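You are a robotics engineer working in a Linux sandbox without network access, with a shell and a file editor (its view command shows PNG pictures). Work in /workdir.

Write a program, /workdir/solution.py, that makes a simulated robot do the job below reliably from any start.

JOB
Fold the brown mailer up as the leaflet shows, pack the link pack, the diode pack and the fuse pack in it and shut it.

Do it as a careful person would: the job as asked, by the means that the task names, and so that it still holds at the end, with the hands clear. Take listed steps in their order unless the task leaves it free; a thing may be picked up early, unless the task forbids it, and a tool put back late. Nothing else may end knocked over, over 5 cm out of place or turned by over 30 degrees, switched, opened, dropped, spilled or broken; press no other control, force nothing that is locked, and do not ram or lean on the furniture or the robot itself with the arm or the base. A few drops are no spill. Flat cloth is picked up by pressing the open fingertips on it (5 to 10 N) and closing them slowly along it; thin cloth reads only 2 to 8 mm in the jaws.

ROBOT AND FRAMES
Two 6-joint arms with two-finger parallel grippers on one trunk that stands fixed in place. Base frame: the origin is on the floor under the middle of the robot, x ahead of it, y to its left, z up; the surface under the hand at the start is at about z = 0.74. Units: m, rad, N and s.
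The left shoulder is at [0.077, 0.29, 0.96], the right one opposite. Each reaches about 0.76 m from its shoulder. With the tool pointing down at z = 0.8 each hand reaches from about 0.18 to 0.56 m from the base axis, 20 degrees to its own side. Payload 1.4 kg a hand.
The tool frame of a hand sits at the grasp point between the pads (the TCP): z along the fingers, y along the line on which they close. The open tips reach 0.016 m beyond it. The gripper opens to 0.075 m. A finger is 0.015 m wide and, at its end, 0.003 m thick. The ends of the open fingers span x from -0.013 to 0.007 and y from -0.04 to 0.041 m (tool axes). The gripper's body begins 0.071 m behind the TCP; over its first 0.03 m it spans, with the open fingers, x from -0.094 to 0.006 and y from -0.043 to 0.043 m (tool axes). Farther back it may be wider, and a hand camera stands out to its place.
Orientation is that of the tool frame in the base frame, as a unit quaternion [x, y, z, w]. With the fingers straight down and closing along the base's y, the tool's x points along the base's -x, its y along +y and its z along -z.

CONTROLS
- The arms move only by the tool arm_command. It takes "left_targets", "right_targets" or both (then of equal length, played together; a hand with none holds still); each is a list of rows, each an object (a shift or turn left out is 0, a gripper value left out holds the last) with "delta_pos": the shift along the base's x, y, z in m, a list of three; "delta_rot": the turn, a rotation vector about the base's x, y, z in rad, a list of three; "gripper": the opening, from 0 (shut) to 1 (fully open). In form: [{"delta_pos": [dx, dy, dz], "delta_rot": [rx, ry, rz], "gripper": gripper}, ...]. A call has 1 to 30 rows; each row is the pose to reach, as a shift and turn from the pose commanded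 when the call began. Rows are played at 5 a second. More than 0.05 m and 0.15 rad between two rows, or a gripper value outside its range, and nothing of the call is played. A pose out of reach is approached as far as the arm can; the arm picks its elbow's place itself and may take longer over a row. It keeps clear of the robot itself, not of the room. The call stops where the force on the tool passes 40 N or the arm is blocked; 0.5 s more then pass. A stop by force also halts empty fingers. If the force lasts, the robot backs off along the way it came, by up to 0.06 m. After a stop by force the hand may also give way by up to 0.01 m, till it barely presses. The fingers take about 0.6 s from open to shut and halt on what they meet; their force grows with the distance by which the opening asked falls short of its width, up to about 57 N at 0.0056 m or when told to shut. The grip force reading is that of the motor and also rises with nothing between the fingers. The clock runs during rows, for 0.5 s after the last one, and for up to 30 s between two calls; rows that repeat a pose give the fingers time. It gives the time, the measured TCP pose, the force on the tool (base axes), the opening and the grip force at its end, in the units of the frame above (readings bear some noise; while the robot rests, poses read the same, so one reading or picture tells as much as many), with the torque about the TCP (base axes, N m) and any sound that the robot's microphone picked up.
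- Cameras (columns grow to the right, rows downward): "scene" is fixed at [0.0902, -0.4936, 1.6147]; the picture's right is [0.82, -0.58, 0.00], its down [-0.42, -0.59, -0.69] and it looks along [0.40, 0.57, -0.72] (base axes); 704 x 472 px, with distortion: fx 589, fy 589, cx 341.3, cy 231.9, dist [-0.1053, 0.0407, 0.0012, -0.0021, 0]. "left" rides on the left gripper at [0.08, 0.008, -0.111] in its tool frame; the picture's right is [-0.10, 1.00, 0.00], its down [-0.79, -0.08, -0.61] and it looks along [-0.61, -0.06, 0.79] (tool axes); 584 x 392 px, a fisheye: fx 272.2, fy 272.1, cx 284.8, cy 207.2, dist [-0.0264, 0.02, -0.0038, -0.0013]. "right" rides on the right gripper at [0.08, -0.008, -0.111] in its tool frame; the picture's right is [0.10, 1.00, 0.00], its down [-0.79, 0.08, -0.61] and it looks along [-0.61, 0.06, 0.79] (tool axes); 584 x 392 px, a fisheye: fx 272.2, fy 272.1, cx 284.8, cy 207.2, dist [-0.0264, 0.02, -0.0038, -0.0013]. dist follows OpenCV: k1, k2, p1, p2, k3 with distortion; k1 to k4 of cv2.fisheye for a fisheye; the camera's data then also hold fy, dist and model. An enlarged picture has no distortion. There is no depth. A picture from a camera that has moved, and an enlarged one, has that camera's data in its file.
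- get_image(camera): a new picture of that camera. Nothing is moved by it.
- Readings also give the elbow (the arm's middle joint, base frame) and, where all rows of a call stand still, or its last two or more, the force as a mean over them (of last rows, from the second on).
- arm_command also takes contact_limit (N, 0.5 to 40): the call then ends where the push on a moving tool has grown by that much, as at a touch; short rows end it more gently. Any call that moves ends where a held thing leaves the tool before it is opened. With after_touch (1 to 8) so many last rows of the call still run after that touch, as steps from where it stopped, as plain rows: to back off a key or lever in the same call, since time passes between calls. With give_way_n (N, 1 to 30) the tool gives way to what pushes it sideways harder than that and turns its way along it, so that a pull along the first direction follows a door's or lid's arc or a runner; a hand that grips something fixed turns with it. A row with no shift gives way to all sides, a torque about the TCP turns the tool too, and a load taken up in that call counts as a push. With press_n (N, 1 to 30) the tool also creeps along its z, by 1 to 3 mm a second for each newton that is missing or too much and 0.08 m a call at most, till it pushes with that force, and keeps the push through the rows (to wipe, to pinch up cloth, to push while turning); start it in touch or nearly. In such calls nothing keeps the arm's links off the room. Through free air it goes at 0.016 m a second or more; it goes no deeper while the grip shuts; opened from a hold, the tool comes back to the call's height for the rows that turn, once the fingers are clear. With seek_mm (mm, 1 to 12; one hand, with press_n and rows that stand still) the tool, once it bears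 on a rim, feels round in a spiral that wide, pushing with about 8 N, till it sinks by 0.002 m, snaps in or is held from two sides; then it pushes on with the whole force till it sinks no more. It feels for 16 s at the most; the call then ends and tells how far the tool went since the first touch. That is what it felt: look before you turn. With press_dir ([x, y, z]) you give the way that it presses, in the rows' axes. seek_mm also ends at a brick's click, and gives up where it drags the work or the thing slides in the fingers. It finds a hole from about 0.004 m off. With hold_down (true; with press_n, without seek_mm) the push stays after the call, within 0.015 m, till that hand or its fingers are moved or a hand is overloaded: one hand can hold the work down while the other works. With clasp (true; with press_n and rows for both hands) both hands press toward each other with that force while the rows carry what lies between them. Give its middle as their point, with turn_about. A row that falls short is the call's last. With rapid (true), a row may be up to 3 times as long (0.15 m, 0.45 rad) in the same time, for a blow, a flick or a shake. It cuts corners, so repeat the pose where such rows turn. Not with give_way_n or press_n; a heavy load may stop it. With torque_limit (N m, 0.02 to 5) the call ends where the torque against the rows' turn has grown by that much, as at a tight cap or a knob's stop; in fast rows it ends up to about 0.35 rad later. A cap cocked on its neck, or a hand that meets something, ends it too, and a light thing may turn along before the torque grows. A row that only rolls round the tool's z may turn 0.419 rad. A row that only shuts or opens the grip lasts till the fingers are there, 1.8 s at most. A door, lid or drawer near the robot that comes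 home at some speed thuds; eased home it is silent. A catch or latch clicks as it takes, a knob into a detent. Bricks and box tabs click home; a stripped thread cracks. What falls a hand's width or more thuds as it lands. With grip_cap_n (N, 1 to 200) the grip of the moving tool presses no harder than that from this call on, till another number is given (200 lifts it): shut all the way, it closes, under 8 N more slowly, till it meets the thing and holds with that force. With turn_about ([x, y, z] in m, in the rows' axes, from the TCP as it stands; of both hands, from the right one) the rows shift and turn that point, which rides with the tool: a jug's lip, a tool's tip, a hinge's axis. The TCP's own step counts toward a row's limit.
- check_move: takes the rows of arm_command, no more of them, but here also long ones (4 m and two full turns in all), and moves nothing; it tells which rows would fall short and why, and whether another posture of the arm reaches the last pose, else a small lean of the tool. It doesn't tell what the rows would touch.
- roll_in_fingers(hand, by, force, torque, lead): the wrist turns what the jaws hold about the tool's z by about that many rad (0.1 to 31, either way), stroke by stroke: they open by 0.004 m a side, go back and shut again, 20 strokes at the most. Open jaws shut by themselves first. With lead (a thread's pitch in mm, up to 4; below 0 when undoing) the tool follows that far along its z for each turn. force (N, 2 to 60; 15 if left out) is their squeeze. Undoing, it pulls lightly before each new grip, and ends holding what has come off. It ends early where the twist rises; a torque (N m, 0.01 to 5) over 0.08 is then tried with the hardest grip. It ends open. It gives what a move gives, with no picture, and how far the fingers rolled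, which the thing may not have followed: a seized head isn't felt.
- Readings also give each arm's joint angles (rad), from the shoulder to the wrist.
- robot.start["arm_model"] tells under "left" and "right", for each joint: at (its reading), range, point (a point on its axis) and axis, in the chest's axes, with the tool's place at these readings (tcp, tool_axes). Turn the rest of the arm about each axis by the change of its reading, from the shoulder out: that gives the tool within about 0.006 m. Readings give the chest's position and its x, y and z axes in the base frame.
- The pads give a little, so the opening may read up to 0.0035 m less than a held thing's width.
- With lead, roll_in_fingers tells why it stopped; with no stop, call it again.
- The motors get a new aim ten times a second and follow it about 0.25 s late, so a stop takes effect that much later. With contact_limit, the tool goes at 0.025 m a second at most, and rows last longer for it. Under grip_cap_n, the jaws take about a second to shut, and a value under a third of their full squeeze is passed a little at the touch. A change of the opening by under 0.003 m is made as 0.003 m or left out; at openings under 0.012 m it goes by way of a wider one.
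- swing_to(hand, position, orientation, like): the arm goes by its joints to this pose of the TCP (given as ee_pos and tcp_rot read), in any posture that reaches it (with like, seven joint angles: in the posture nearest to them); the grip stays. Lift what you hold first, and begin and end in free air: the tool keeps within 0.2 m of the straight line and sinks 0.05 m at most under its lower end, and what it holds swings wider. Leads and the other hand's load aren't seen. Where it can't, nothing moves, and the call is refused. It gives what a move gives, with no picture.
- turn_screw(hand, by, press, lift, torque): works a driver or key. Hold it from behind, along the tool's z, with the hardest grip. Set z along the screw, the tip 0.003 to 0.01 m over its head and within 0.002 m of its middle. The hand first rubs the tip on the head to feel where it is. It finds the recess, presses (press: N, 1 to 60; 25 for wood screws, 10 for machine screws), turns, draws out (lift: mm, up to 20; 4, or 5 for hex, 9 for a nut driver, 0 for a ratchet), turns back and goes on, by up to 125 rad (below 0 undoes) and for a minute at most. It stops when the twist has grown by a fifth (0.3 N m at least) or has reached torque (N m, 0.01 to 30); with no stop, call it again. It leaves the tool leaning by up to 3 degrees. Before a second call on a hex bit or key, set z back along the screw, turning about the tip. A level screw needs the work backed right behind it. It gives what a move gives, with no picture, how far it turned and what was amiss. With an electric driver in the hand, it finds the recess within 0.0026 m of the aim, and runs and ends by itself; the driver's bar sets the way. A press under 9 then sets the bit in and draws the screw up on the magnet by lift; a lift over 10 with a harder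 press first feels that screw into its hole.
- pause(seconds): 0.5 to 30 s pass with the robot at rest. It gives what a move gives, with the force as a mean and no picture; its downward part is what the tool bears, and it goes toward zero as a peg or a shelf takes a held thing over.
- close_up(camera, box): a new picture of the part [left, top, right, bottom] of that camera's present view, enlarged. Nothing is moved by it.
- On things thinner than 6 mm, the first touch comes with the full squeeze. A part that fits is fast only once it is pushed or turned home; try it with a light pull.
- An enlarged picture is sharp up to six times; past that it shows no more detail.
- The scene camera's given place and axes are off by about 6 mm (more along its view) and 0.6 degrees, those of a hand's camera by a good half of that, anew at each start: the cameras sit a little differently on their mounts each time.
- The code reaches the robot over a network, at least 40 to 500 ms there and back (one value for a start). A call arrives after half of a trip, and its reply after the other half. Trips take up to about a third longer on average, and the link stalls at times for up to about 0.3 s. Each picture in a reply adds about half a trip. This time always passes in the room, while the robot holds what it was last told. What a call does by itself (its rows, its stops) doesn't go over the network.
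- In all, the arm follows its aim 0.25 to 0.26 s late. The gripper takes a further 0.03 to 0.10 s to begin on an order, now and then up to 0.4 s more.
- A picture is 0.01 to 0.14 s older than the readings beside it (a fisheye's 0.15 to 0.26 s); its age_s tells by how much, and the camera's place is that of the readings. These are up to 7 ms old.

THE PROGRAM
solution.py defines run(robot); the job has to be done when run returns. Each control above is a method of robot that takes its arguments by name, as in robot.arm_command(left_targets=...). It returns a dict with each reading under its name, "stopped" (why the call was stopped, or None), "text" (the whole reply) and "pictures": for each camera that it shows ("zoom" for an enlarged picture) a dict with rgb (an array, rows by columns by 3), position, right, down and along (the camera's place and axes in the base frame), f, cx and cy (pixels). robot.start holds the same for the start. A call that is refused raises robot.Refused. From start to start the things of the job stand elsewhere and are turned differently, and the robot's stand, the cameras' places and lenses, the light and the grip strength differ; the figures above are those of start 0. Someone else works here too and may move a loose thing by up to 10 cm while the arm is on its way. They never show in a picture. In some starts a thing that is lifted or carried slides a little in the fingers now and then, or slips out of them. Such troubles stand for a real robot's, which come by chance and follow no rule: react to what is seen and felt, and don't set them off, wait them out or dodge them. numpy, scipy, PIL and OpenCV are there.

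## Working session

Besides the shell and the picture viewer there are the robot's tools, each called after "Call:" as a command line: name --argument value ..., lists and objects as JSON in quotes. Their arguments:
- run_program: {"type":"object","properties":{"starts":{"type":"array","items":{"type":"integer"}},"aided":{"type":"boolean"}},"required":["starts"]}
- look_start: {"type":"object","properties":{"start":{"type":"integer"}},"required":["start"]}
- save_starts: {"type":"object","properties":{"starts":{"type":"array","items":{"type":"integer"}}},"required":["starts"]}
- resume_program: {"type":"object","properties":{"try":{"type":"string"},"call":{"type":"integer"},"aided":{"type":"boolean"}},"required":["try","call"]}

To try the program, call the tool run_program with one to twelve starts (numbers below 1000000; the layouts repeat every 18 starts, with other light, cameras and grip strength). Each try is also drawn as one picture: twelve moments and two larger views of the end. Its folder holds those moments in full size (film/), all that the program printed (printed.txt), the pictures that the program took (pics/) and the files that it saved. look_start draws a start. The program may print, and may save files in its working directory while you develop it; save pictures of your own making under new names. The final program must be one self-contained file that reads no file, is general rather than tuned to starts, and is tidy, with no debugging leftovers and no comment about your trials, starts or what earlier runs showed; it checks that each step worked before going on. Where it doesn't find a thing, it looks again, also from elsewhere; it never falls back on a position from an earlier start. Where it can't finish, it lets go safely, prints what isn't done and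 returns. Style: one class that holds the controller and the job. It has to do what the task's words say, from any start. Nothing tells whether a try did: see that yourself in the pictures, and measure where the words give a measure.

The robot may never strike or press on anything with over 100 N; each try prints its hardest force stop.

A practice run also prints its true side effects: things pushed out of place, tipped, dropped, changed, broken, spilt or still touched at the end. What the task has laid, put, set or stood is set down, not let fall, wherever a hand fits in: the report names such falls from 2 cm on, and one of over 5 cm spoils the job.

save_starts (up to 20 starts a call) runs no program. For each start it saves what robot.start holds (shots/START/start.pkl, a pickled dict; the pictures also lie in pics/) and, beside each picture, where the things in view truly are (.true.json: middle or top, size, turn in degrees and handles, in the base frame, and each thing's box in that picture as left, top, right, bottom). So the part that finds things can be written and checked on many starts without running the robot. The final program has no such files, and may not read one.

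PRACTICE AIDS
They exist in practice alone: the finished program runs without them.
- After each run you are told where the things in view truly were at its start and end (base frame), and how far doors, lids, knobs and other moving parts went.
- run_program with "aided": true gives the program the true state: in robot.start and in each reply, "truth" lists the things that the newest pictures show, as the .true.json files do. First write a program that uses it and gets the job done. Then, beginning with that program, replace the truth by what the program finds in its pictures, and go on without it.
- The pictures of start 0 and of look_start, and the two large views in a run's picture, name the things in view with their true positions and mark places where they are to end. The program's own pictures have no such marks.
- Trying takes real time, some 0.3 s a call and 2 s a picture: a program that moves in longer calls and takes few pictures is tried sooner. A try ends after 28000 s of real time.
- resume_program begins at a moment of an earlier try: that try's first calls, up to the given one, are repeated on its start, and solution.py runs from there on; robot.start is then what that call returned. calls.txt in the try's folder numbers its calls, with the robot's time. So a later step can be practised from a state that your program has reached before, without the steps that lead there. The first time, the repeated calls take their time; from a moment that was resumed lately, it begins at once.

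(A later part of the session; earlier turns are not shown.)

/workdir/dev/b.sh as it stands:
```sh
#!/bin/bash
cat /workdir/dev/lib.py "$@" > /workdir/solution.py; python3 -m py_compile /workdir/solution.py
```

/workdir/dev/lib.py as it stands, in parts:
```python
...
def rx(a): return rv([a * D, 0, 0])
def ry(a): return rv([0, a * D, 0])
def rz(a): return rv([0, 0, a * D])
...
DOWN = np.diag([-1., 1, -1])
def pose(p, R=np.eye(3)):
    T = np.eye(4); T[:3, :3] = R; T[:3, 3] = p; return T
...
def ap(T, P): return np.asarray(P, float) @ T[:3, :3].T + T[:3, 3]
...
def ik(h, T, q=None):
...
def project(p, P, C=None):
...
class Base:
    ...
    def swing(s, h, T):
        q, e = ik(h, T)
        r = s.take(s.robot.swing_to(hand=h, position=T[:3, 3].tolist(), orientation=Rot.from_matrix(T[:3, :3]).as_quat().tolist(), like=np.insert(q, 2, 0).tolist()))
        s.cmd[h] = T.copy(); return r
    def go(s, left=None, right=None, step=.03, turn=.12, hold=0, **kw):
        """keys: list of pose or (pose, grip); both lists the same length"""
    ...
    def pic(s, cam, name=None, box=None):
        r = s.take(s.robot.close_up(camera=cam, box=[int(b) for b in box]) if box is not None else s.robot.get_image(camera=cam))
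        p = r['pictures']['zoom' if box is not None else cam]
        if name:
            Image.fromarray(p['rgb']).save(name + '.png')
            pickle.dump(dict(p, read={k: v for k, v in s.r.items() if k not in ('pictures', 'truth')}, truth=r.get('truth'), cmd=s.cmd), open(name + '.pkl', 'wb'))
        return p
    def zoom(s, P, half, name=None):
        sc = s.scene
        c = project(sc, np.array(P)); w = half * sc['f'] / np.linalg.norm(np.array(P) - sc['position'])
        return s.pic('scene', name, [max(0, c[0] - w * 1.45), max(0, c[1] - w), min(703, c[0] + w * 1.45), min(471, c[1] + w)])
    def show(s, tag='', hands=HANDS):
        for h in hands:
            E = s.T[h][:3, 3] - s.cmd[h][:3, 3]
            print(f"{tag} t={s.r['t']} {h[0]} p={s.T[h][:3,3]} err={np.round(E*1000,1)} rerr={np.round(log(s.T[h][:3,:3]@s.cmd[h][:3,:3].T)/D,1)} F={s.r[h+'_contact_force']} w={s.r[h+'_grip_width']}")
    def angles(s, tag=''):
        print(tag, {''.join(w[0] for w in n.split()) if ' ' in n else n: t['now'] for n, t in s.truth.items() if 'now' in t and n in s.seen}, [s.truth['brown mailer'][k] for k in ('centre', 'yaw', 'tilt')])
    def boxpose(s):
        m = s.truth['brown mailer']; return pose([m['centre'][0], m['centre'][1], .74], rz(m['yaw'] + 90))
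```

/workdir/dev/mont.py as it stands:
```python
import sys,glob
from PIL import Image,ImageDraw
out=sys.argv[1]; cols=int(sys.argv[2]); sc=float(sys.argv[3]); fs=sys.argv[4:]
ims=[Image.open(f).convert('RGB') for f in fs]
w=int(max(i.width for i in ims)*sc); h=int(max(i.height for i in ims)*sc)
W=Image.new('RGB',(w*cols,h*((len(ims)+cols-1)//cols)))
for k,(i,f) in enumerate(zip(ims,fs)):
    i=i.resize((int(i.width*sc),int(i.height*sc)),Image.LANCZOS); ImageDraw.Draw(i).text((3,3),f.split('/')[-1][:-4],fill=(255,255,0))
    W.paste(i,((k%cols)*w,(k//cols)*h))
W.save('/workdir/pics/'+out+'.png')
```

Call:
run_program --starts '[10]' --aided true

```text
start 10: the program ran to its end; ended at 27 s after 29 calls; force stops 1, the hardest at 40 N; side effects: none; picture: runs/003_start10/film.png
truly, at the start (base frame, m): brown mailer middle [0.427, 0.051, 0.741], turned -66.0 degrees; link pack middle [0.385, -0.208, 0.748], turned -173.0 degrees; brown mailer inside top [0.431, 0.053, 0.743], turned -66.0 degrees; diode pack middle [0.512, -0.267, 0.748], turned 168.0 degrees; fuse pack middle [0.494, 0.328, 0.748], turned -160.0 degrees; brown mailer left front ear middle [0.296, 0.129, 0.741], turned to -0.0 degrees (shut 90.0, open 0.0); brown mailer left outer wall middle [0.371, 0.175, 0.741], turned to -0.0 degrees (shut 90.0, open 0.0); brown mailer left wall top middle [0.357, 0.208, 0.741], turned to 0.0 degrees (shut 90.0, open 0.0); brown mailer left inner wall middle [0.342, 0.24, 0.741], turned to 0.0 degrees (shut 90.0, open 0.0); brown mailer front wall middle [0.346, 0.015, 0.741], turned to 0.0 degrees (shut 90.0, open 0.0); brown mailer right front ear middle [0.398, -0.099, 0.741], turned to -0.0 degrees (shut 90.0, open 0.0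); brown mailer left back ear middle [0.456, 0.201, 0.741], turned to 0.0 degrees (shut 90.0, open 0.0); brown mailer right outer wall middle [0.483, -0.073, 0.741], turned to -0.0 degrees (shut 90.0, open 0.0); brown mailer back wall middle [0.508, 0.087, 0.741], turned to -0.0 degrees (shut 90.0, open 0.0); brown mailer right wall top middle [0.497, -0.106, 0.741], turned to 0.0 degrees (shut 90.0, open 0.0); brown mailer right inner wall middle [0.512, -0.138, 0.741], turned to 0.0 degrees (shut 90.0, open 0.0)
truly, at the end (base frame, m): brown mailer middle [0.427, 0.051, 0.741], turned -66.0 degrees; link pack middle [0.385, -0.208, 0.748], turned -173.0 degrees; brown mailer inside top [0.431, 0.053, 0.743], turned -66.0 degrees; diode pack middle [0.512, -0.267, 0.748], turned 168.0 degrees; fuse pack middle [0.494, 0.328, 0.748], turned -160.0 degrees; brown mailer left outer wall middle [0.371, 0.175, 0.741], turned to -0.0 degrees (shut 90.0, open 0.0); brown mailer back wall middle [0.508, 0.087, 0.741], turned to -0.0 degrees (shut 90.0, open 0.0); brown mailer left back ear middle [0.456, 0.201, 0.741], turned to 0.0 degrees (shut 90.0, open 0.0); brown mailer front wall middle [0.346, 0.015, 0.741], turned to 0.0 degrees (shut 90.0, open 0.0); brown mailer left wall top middle [0.357, 0.208, 0.741], turned to 0.0 degrees (shut 90.0, open 0.0); brown mailer left front ear middle [0.296, 0.129, 0.741], turned to -0.0 degrees (shut 90.0, open 0.0); brown mailer left inner wall middle [0.342, 0.24, 0.741], turned to 0.0 degrees (shut 90.0, open 0.0); brown mailer lid middle [0.588, 0.123, 0.741], turned to -0.0 degrees (shut 90.0, open 0.0); brown mailer left lid wing middle [0.541, 0.229, 0.741], turned to 0.0 degrees (shut 90.0, open 0.0); brown mailer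 right outer wall middle [0.483, -0.073, 0.741], turned to -0.0 degrees (shut 90.0, open 0.0); brown mailer right back ear middle [0.558, -0.027, 0.741], turned to 0.0 degrees (shut 90.0, open 0.0)
truly, parts that move: brown mailer left front ear turns from 90 (shut) to 0 (open) degrees: -0 at the start, -0 to -0 on the way, -0 at the end; brown mailer left outer wall turns from 90 (shut) to 0 (open) degrees: -0 at the start, -0 to -0 on the way, -0 at the end; brown mailer left wall top turns from 90 (shut) to 0 (open) degrees: 0 at the start, 0 to 0 on the way, 0 at the end; brown mailer left inner wall turns from 90 (shut) to 0 (open) degrees: 0 at the start, 0 to 0 on the way, 0 at the end; brown mailer front wall turns from 90 (shut) to 0 (open) degrees: 0 at the start, 0 to 0 on the way, 0 at the end; brown mailer right front ear turns from 90 (shut) to 0 (open) degrees: -0 at the start, -0 to -0 on the way, -0 at the end; brown mailer left back ear turns from 90 (shut) to 0 (open) degrees: 0 at the start, 0 to 0 on the way, 0 at the end; brown mailer right outer wall turns from 90 (shut) to 0 (open) degrees: -0 at the start, -0 to -0 on the way, -0 at the end
 t=0.0 l p=[0.2951 0.1536 1.011 ] err=[0. 0. 0.] rerr=[0. 0. 0.] F=[-0.3, -0.1, 0.4] w=0.075
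 t=0.0 r p=[ 0.2581 -0.0863  1.0079] err=[0. 0. 0.] rerr=[0. 0. 0.] F=[-0.3, 0.5, -0.2] w=0.075
 t=3.3 l p=[0.2762 0.3732 1.0004] err=[ 26.2 -46.8   0.4] rerr=[-1.7  0.6  4.7] F=[-4.3, 0.4, -2.7] w=0.0717
 t=3.3 r p=[ 0.2513 -0.4214  1.0001] err=[ 1.3 -1.4  0.1] rerr=[-0.2  0.9 -0.7] F=[1.4, 0.1, -0.4] w=0.075
[[-0.9997  0.0185 -0.0127]
 [ 0.0224  0.8235 -0.5669]
 [ 0.     -0.5671 -0.8237]]
(array([0.257 , 0.5854, 1.5068, 0.8908, 0.9866, 0.2823]), np.float64(2.3484597340475987e-07))
0 t=8.5 l p=[0.4127 0.1027 0.8977] err=[-7.3  2.7 -2.3] rerr=[ 1.4  0.6 -0.7] F=[-4.9, 0.7, -1.0] w=0.0748
(array([ 0.3744,  0.4211,  1.6587,  0.8288,  1.0095, -1.1514]), np.float64(4.0643722168319884e-07))
1 t=12.8 l p=[0.4191 0.101  0.8951] err=[-0.9  1.  -4.9] rerr=[0.3 1.9 0.6] F=[5.4, -1.1, 1.4] w=0.0748
(array([ 0.3744,  0.4211,  1.6587,  0.8288,  1.0095, -1.1514]), np.float64(4.0643722168319884e-07))
2 t=16.7 l p=[0.4183 0.1007 0.8937] err=[-1.7  0.7 -6.3] rerr=[0.3 1.9 0.6] F=[6.0, -1.1, 0.0] w=0.0
(array([0.1892, 0.4512, 1.8199, 0.7567, 0.9774, 1.7724]), np.float64(1.6636778233918823e-07))
3 t=21.6 l p=[0.4199 0.1    0.9024] err=[-0.1  0.   2.4] rerr=[ 0.9 -0.7 -0.8] F=[2.7, -0.3, 2.1] w=0.0
(array([ 0.3244,  0.5343,  1.5173,  0.8881,  0.9987, -0.4238]), np.float64(6.966192662104495e-07))
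4 t=25.8 l p=[0.42   0.1011 0.9044] err=[0.  1.1 4.4] rerr=[-0.6 -0.5  0.7] F=[-6.9, 1.5, -1.5] w=0.0
```

```bash
cd /workdir; R=runs/003_start10; python3 dev/mont.py m 3 0.9 $R/grip0.png $R/grip1.png $R/grip2.png $R/tip0.png $R/tip1.png $R/tip2.png $R/grip4.png $R/tip3.png $R/hand0.png; cat $R/calls.txt | head -5; ls $R/film
```

```text
1 1.6 s swing_to
2 3.3 s swing_to
3 3.5 s close_up
4 4.0 s close_up
5 4.5 s close_up
00_0s.png
01_0s.png
02_5s.png
03_5s.png
04_11s.png
05_11s.png
06_17s.png
07_17s.png
08_22s.png
09_22s.png
10_27s.png
11_27s.png
```

View /workdir/pics/m.png

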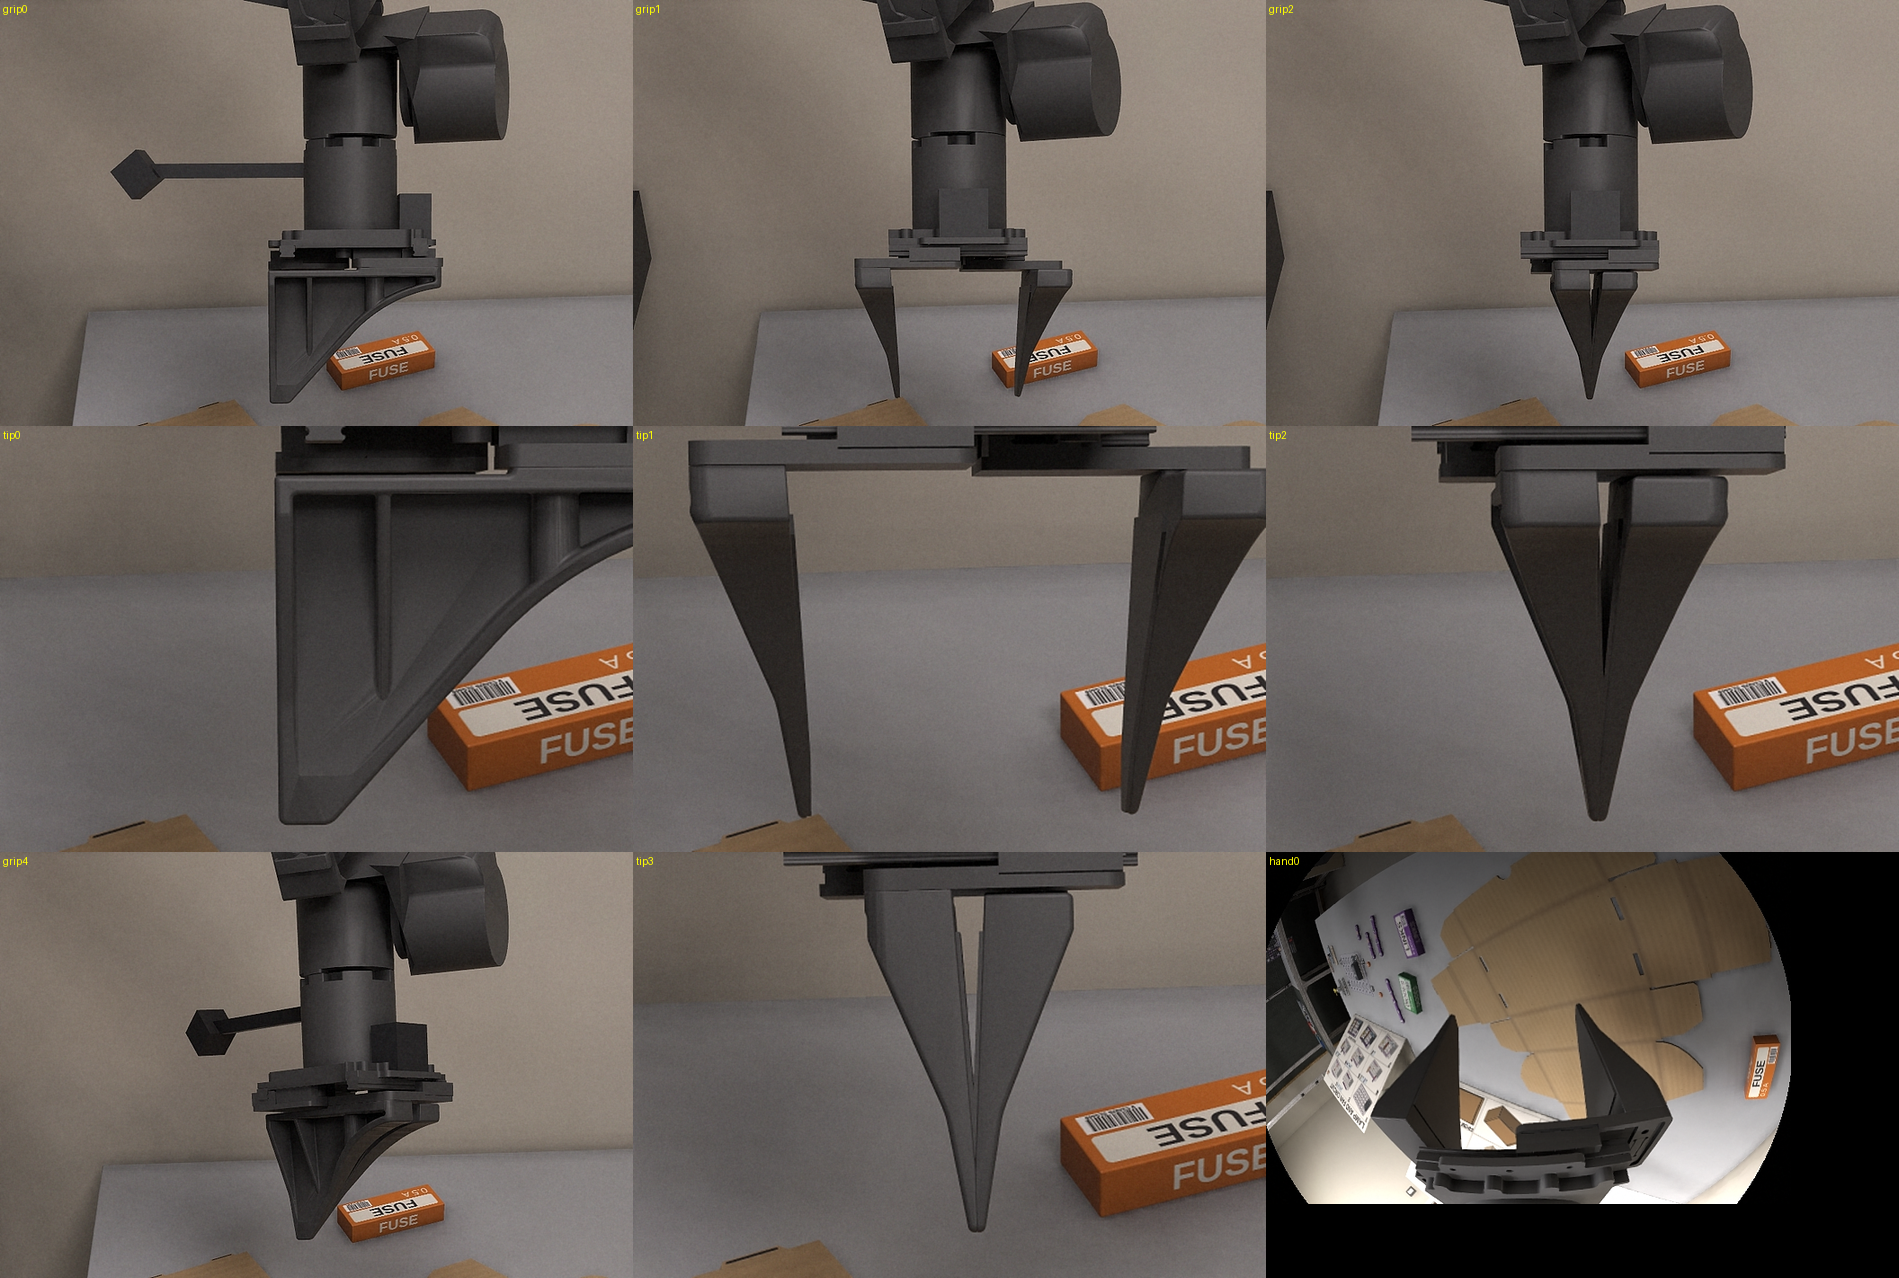

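View /workdir/runs/003_start10/film.png

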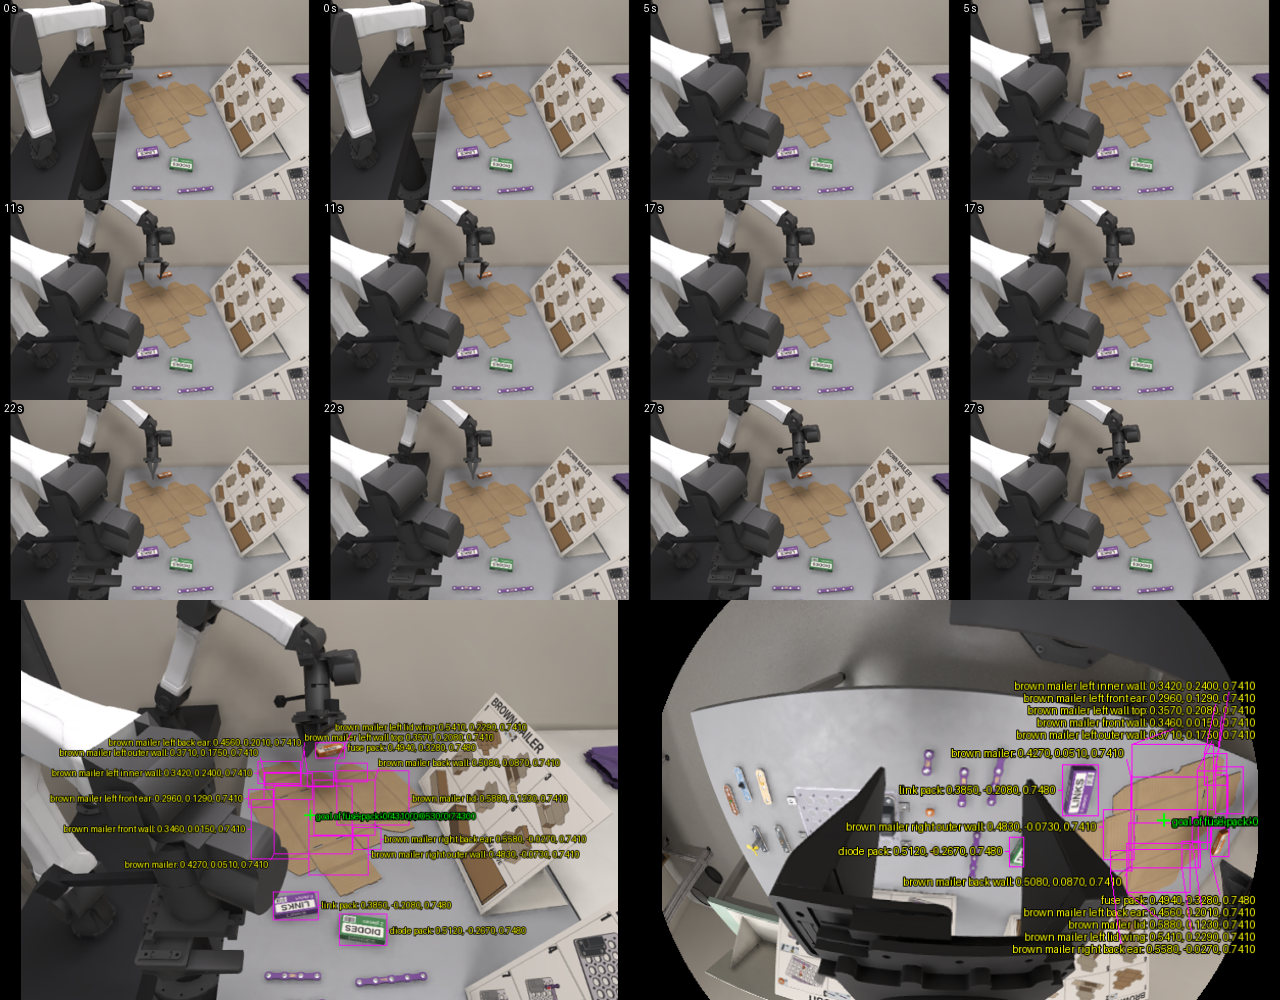

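```bash
cd /workdir; cat > dev/rect.py <<'EOF'
import sys,json; sys.path.insert(0,'/workdir/dev')
from lib import *
def load(f):
    if f.endswith('.pkl'): return pickle.load(open(f,'rb'))
    p=json.load(open(f[:-4]+'.json')); p['rgb']=np.array(Image.open(f).convert('RGB')); return p
def rectify(p,B,x0,x1,y0,y1,res,z=.003,C=None):
    X,Y=np.meshgrid(np.arange(x1,x0,-res),np.arange(y1,y0,-res),indexing='ij')
    uv=project(p,ap(B,np.stack([X,Y,0*X+z],-1)),C).astype(np.float32)
    return cv2.remap(p['rgb'],uv[...,0],uv[...,1],cv2.INTER_CUBIC)
def grid(im,x0,x1,y0,y1,res,step=.02):
    im=im.copy()
    for x in np.arange(np.ceil(x0/step),x1/step)*step:
        r=int(round((x1-x)/res)); cv2.line(im,(0,r),(12,r),(255,255,0),1); cv2.putText(im,f'{x*1000:.0f}',(14,r+4),0,.35,(255,255,0))
        for y in np.arange(np.ceil(y0/step),y1/step)*step: cv2.circle(im,(int(round((y1-y)/res)),r),1,(0,0,255),-1)
    for y in np.arange(np.ceil(y0/step),y1/step)*step:
        c=int(round((y1-y)/res)); cv2.putText(im,f'{y*1000:.0f}',(c-10,12),0,.35,(255,255,0))
    return im
if __name__=='__main__':
    p=load('runs/002_start0/pics/010_zoom.png'); B=pose([.42,.045,.74],rz(-6))
    a=(-.14,.31,-.26,.26,.0004)
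    Image.fromarray(grid(rectify(p,B,*a),*a)).save('pics/m.png')
    p=load('runs/003_start10/pics/000_scene.png'); 
    a=(.1,1.1,-.6,.7,.0015)
    i1=grid(rectify(p,np.eye(4),*a,z=.74),*a,step=.1)
    p=load('shots/10/pics/000_left.png'); 
    i2=grid(rectify(p,np.eye(4),*a,z=.74),*a,step=.1)
    Image.fromarray(np.hstack([i1,i2])).save('pics/m2.png')
EOF
python3 dev/rect.py
```

```text
(no output)
```

View /workdir/pics/m.png

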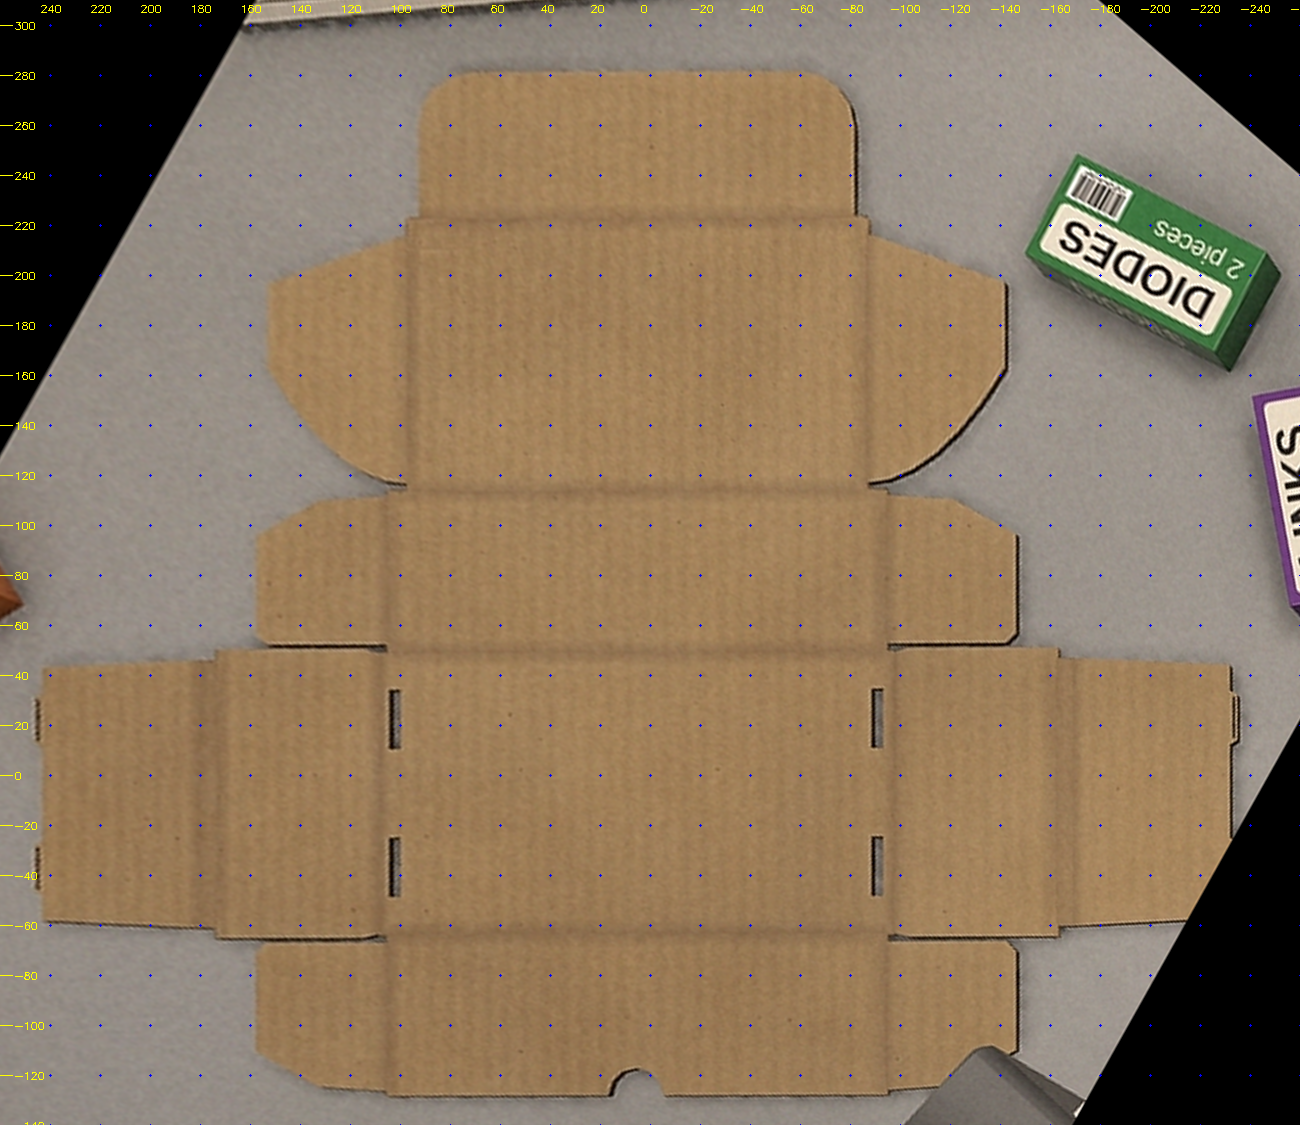

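View /workdir/pics/m2.png

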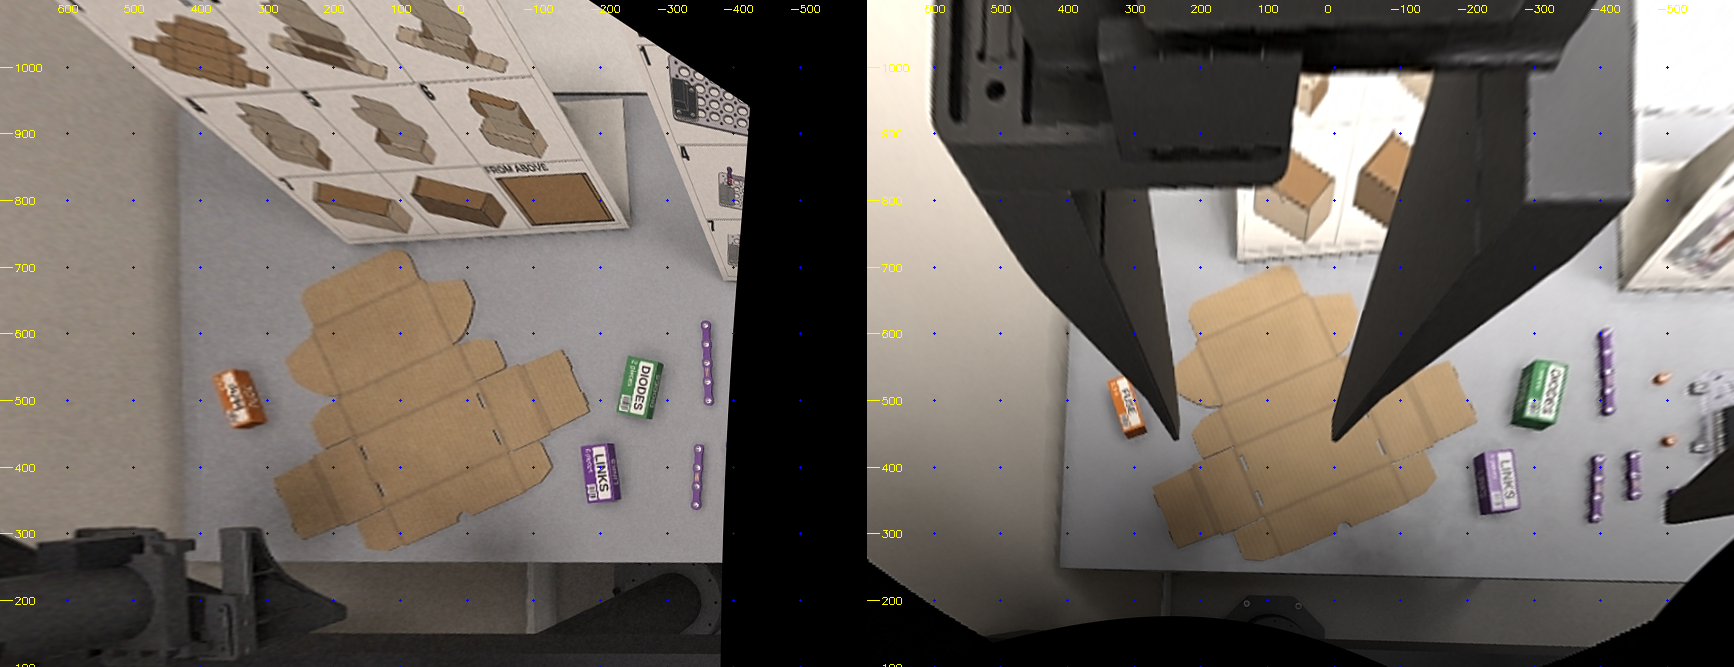

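```bash
cd /workdir
cat > dev/e2.py <<'EOF'
def run(robot):
    s=Base(robot); s.scene=robot.start['pictures']['scene']
    B=s.boxpose()
    def P(x,y,z,R): return B@pose([x,y,z],R)
    RL=rx(-15)@rz(60)@DOWN      # holder: body out to the left
    RR=ry(-15)@rz(-90)@DOWN
    print(RL,RR, ik('left',P(0.02,.075,.02,RL)), ik('right',P(-.14,-.06,.02,RR)))
    s.swing('left',P(0.02,.075,.12,RL)); s.swing('right',P(-.14,-.06,.12,RR)); s.show()
    s.go(left=(P(0.02,.075,.04,RL),0),right=(P(-.14,-.06,.04,RR),0),hold=2); s.show()
    s.pic('left','l0'); s.pic('right','r0')
    for z in [.025,.02,.015,.01,.005,0,-.005]:
        s.go(left=P(0.02,.075,z,RL),right=P(-.14,-.06,max(z,.005),RR),hold=2); s.show(str(z))
    s.zoom(ap(B,[-.06,0,.02]),.11,'a0')
    for x in [-.13,-.125,-.12,-.115,-.11]:
        s.go(right=P(x,-.06,.006,RR),hold=2); s.show(str(x),['right']); s.angles()
    s.pic('right','r1')
    s.zoom(ap(B,[-.06,0,.02]),.11,'a1')
    for z in [.012,.018,.024]:
        s.go(right=P(-.11,-.06,z,RR),hold=2); s.show(str(z),['right']); s.angles()
    s.zoom(ap(B,[-.06,0,.02]),.11,'a2');s.pic('right','r2')
EOF
dev/b.sh dev/e2.py
```

```text
(no output)
```

Call:
run_program --starts '[10]' --aided true

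```text
start 10: the program ran to its end; ended at 27 s after 25 calls; force stops 0; side effects: mailer is still touched; picture: runs/004_start10/film.png
truly, at the start (base frame, m): brown mailer middle [0.427, 0.051, 0.741], turned -66.0 degrees; link pack middle [0.385, -0.208, 0.748], turned -173.0 degrees; brown mailer inside top [0.431, 0.053, 0.743], turned -66.0 degrees; diode pack middle [0.512, -0.267, 0.748], turned 168.0 degrees; fuse pack middle [0.494, 0.328, 0.748], turned -160.0 degrees; brown mailer left front ear middle [0.296, 0.129, 0.741], turned to -0.0 degrees (shut 90.0, open 0.0); brown mailer left outer wall middle [0.371, 0.175, 0.741], turned to -0.0 degrees (shut 90.0, open 0.0); brown mailer left wall top middle [0.357, 0.208, 0.741], turned to 0.0 degrees (shut 90.0, open 0.0); brown mailer left inner wall middle [0.342, 0.24, 0.741], turned to 0.0 degrees (shut 90.0, open 0.0); brown mailer front wall middle [0.346, 0.015, 0.741], turned to 0.0 degrees (shut 90.0, open 0.0); brown mailer right front ear middle [0.398, -0.099, 0.741], turned to -0.0 degrees (shut 90.0, open 0.0); brown mailer left back ear middle [0.456, 0.201, 0.741], turned to 0.0 degrees (shut 90.0, open 0.0); brown mailer right outer wall middle [0.483, -0.073, 0.741], turned to -0.0 degrees (shut 90.0, open 0.0); brown mailer back wall middle [0.508, 0.087, 0.741], turned to -0.0 degrees (shut 90.0, open 0.0); brown mailer right wall top middle [0.497, -0.106, 0.741], turned to 0.0 degrees (shut 90.0, open 0.0); brown mailer right inner wall middle [0.512, -0.138, 0.741], turned to 0.0 degrees (shut 90.0, open 0.0)
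truly, at the end (base frame, m): brown mailer middle [0.428, 0.05, 0.741], turned -66.0 degrees; link pack middle [0.385, -0.208, 0.748], turned -173.0 degrees; brown mailer inside top [0.431, 0.052, 0.743], turned -66.0 degrees; diode pack middle [0.512, -0.267, 0.748], turned 168.0 degrees; fuse pack middle [0.494, 0.328, 0.748], turned -160.0 degrees; brown mailer front wall middle [0.347, 0.014, 0.742], turned to 0.0 degrees (shut 90.0, open 0.0); brown mailer left outer wall middle [0.372, 0.174, 0.741], turned to 0.0 degrees (shut 90.0, open 0.0); brown mailer right front ear middle [0.399, -0.1, 0.742], turned to -0.0 degrees (shut 90.0, open 0.0); brown mailer left back ear middle [0.457, 0.2, 0.741], turned to 0.0 degrees (shut 90.0, open 0.0); brown mailer back wall middle [0.509, 0.086, 0.741], turned to 0.0 degrees (shut 90.0, open 0.0); brown mailer left wall top middle [0.358, 0.207, 0.742], turned to -0.0 degrees (shut 90.0, open 0.0); brown mailer left front ear middle [0.297, 0.128, 0.742], turned to 0.0 degrees (shut 90.0, open 0.0); brown mailer left inner wall middle [0.343, 0.239, 0.742], turned to -0.0 degrees (shut 90.0, open 0.0); brown mailer right outer wall middle [0.483, -0.074, 0.742], turned to 0.0 degrees (shut 90.0, open 0.0); brown mailer left lid wing middle [0.542, 0.228, 0.742], turned to 0.0 degrees (shut 90.0, open 0.0); brown mailer right wall top middle [0.498, -0.107, 0.742], turned to -0.0 degrees (shut 90.0, open 0.0)
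truly, parts that move: brown mailer left front ear turns from 90 (shut) to 0 (open) degrees: -0 at the start, -0 to -0 on the way, 0 at the end; brown mailer left outer wall turns from 90 (shut) to 0 (open) degrees: -0 at the start, -0 to -0 on the way, 0 at the end; brown mailer left wall top turns from 90 (shut) to 0 (open) degrees: 0 at the start, 0 to 0 on the way, -0 at the end; brown mailer left inner wall turns from 90 (shut) to 0 (open) degrees: 0 at the start, 0 to 0 on the way, -0 at the end; brown mailer front wall turns from 90 (shut) to 0 (open) degrees: 0 at the start, 0 to 0 on the way, 0 at the end; brown mailer right front ear turns from 90 (shut) to 0 (open) degrees: -0 at the start, -0 to -0 on the way, -0 at the end; brown mailer left back ear turns from 90 (shut) to 0 (open) degrees: 0 at the start, 0 to 0 on the way, 0 at the end; brown mailer right outer wall turns from 90 (shut) to 0 (open) degrees: -0 at the start, -0 to -0 on the way, 0 at the end
.0
-0.005 t=14.5 l p=[0.4205 0.1261 0.76  ] err=[ 5.7 -1.6 25. ] rerr=[-1.3 -0.6 -0.2] F=[-4.9, 4.1, 14.0] w=0.0
-0.005 t=14.5 r p=[ 0.323  -0.0557  0.7567] err=[-0.5  5.1 11.7] rerr=[ 0.5 -0.2  1. ] F=[-2.0, -2.4, 9.4] w=0.0
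-0.13 t=16.3 r p=[ 0.3236 -0.056   0.7563] err=[-9.   0.7 10.3] rerr=[0.7 0.8 0.8] F=[-8.5, -5.1, 11.2] w=0.0
 {'lfe': 0.0, 'low': 0.0, 'lwt': -0.0, 'liw': -0.0, 'fw': 0.0, 'rfe': -0.0, 'lbe': 0.0, 'row': 0.0, 'bw': 0.0, 'llw': 0.0, 'lid': -0.0} [[0.427, 0.05, 0.741], -66.0, 0]
-0.125 t=17.6 r p=[ 0.3241 -0.0559  0.7563] err=[-13.1  -1.2  10.3] rerr=[0.4 2.  0.8] F=[-8.4, -5.7, 14.5] w=0.0
 {'lfe': 0.0, 'low': 0.0, 'lwt': -0.0, 'liw': -0.0, 'fw': 0.0, 'rfe': -0.0, 'lbe': 0.0, 'row': 0.0, 'bw': 0.0, 'llw': 0.0, 'lid': -0.0} [[0.427, 0.05, 0.741], -66.0, 0]
-0.12 t=18.9 r p=[ 0.3249 -0.0557  0.7565] err=[-16.9  -3.1  10.5] rerr=[-0.   2.9  1.1] F=[-9.2, -6.5, 15.0] w=0.0
 {'lfe': 0.0, 'low': 0.0, 'lwt': -0.0, 'liw': -0.0, 'fw': 0.0, 'rfe': -0.0, 'lbe': 0.0, 'row': 0.0, 'bw': 0.0, 'llw': 0.0, 'lid': -0.0} [[0.427, 0.05, 0.741], -66.0, 0]
-0.115 t=20.2 r p=[ 0.3254 -0.0556  0.7565] err=[-20.9  -5.   10.5] rerr=[-0.4  3.7  1.3] F=[-9.9, -7.7, 15.7] w=0.0
 {'lfe': 0.0, 'low': 0.0, 'lwt': -0.0, 'liw': -0.0, 'fw': 0.0, 'rfe': -0.0, 'lbe': 0.0, 'row': 0.0, 'bw': 0.0, 'llw': 0.0, 'lid': -0.0} [[0.427, 0.05, 0.741], -66.0, 0]
-0.11 t=21.5 r p=[ 0.3257 -0.0555  0.7564] err=[-25.2  -6.9  10.4] rerr=[-0.8  4.5  1.4] F=[-10.6, -7.1, 16.2] w=0.0
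 {'lfe': 0.0, 'low': 0.0, 'lwt': -0.0, 'liw': -0.0, 'fw': 0.0, 'rfe': -0.0, 'lbe': 0.0, 'row': 0.0, 'bw': 0.0, 'llw': 0.0, 'lid': -0.0} [[0.428, 0.05, 0.741], -66.0, 0]
0.012 t=23.7 r p=[ 0.3258 -0.0556  0.7567] err=[-25.1  -7.    4.7] rerr=[-0.9  4.6  1.6] F=[-10.0, -5.8, 12.5] w=0.0
 {'lfe': 0.0, 'low': 0.0, 'lwt': -0.0, 'liw': -0.0, 'fw': 0.0, 'rfe': -0.0, 'lbe': 0.0, 'row': 0.0, 'bw': 0.0, 'llw': 0.0, 'lid': -0.0} [[0.428, 0.05, 0.741], -66.0, 0]
0.018 t=25.0 r p=[ 0.3257 -0.0555  0.7572] err=[-25.2  -6.9  -0.8] rerr=[-0.9  4.6  1.6] F=[-7.0, -3.8, 6.3] w=0.0
 {'lfe': 0.0, 'low': 0.0, 'lwt': -0.0, 'liw': -0.0, 'fw': 0.0, 'rfe': -0.0, 'lbe': 0.0, 'row': 0.0, 'bw': 0.0, 'llw': 0.0, 'lid': -0.0} [[0.428, 0.05, 0.741], -66.0, 0]
0.024 t=26.2 r p=[ 0.3266 -0.0558  0.7575] err=[-24.3  -7.2  -6.5] rerr=[-0.9  4.4  1.4] F=[-3.5, -1.9, -1.0] w=0.0
 {'lfe': 0.0, 'low': 0.0, 'lwt': -0.0, 'liw': -0.0, 'fw': 0.0, 'rfe': -0.0, 'lbe': 0.0, 'row': 0.0, 'bw': 0.0, 'llw': 0.0, 'lid': -0.0} [[0.428, 0.05, 0.741], -66.0, 0]
```

```bash
cd /workdir; R=runs/004_start10; head -28 $R/printed.txt | tail -21; python3 dev/mont.py m 3 0.9 $R/a0.png $R/a1.png $R/a2.png $R/l0.png $R/r0.png $R/r2.png
```

```text
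 t=4.5 l p=[0.4175 0.1262 0.7864] err=[ 2.7 -1.5  6.4] rerr=[ 0.5 -0.8 -0.6] F=[-0.5, -0.1, 1.5] w=0.0
 t=4.5 r p=[ 0.3215 -0.0568  0.7863] err=[-2.   4.   6.3] rerr=[ 0.5 -0.2  1.1] F=[-0.4, 0.3, 2.8] w=0.0
0.025 t=6.7 l p=[0.4199 0.1271 0.7727] err=[ 5.1 -0.6  7.7] rerr=[ 0.6 -1.  -0.6] F=[0.6, 0.1, 2.2] w=0.0
0.025 t=6.7 r p=[ 0.3232 -0.0557  0.7724] err=[-0.3  5.1  7.4] rerr=[ 0.5 -0.2  1.1] F=[0.1, 1.0, 2.9] w=0.0
0.02 t=8.0 l p=[0.4202 0.1269 0.7681] err=[ 5.4 -0.8  8.1] rerr=[ 0.4 -1.2 -0.5] F=[0.1, -0.7, 2.2] w=0.0
0.02 t=8.0 r p=[ 0.3233 -0.0554  0.7676] err=[-0.2  5.4  7.6] rerr=[ 0.6 -0.3  1.1] F=[0.0, 1.0, 3.0] w=0.0
0.015 t=9.3 l p=[0.4206 0.1269 0.7639] err=[ 5.8 -0.8  8.9] rerr=[ 0.4 -1.2 -0.5] F=[0.1, 0.0, 3.4] w=0.0
0.015 t=9.3 r p=[ 0.3231 -0.0557  0.7628] err=[-0.4  5.1  7.8] rerr=[ 0.6 -0.3  1.1] F=[0.7, 0.4, 2.8] w=0.0
0.01 t=10.6 l p=[0.4206 0.127  0.7609] err=[ 5.8 -0.7 10.9] rerr=[ 0.4 -1.2 -0.5] F=[0.0, -0.6, 5.0] w=0.0
0.01 t=10.6 r p=[ 0.3229 -0.0556  0.7571] err=[-0.6  5.2  7.1] rerr=[ 0.5 -0.2  1.1] F=[0.4, 0.0, 4.6] w=0.0
0.005 t=11.9 l p=[0.4204 0.1266 0.7606] err=[ 5.6 -1.1 15.6] rerr=[ 0.  -1.  -0.4] F=[-1.7, 1.7, 8.2] w=0.0
0.005 t=11.9 r p=[ 0.3229 -0.0557  0.7567] err=[-0.6  5.1 11.7] rerr=[ 0.5 -0.2  1. ] F=[-1.2, -1.2, 9.4] w=0.0
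0 t=13.2 l p=[0.4202 0.1261 0.7604] err=[ 5.4 -1.6 20.4] rerr=[-0.5 -0.9 -0.4] F=[-2.3, 2.4, 10.3] w=0.0
0 t=13.2 r p=[ 0.323  -0.0557  0.7567] err=[-0.5  5.1 11.7] rerr=[ 0.5 -0.2  1. ] F=[-2.1, -0.7, 10.2] w=0.0
-0.005 t=14.5 l p=[0.4205 0.1261 0.76  ] err=[ 5.7 -1.6 25. ] rerr=[-1.3 -0.6 -0.2] F=[-4.9, 4.1, 14.0] w=0.0
-0.005 t=14.5 r p=[ 0.323  -0.0557  0.7567] err=[-0.5  5.1 11.7] rerr=[ 0.5 -0.2  1. ] F=[-2.0, -2.4, 9.4] w=0.0
-0.13 t=16.3 r p=[ 0.3236 -0.056   0.7563] err=[-9.   0.7 10.3] rerr=[0.7 0.8 0.8] F=[-8.5, -5.1, 11.2] w=0.0
 {'lfe': 0.0, 'low': 0.0, 'lwt': -0.0, 'liw': -0.0, 'fw': 0.0, 'rfe': -0.0, 'lbe': 0.0, 'row': 0.0, 'bw': 0.0, 'llw': 0.0, 'lid': -0.0} [[0.427, 0.05, 0.741], -66.0, 0]
-0.125 t=17.6 r p=[ 0.3241 -0.0559  0.7563] err=[-13.1  -1.2  10.3] rerr=[0.4 2.  0.8] F=[-8.4, -5.7, 14.5] w=0.0
 {'lfe': 0.0, 'low': 0.0, 'lwt': -0.0, 'liw': -0.0, 'fw': 0.0, 'rfe': -0.0, 'lbe': 0.0, 'row': 0.0, 'bw': 0.0, 'llw': 0.0, 'lid': -0.0} [[0.427, 0.05, 0.741], -66.0, 0]
-0.12 t=18.9 r p=[ 0.3249 -0.0557  0.7565] err=[-16.9  -3.1  10.5] rerr=[-0.   2.9  1.1] F=[-9.2, -6.5, 15.0] w=0.0
```

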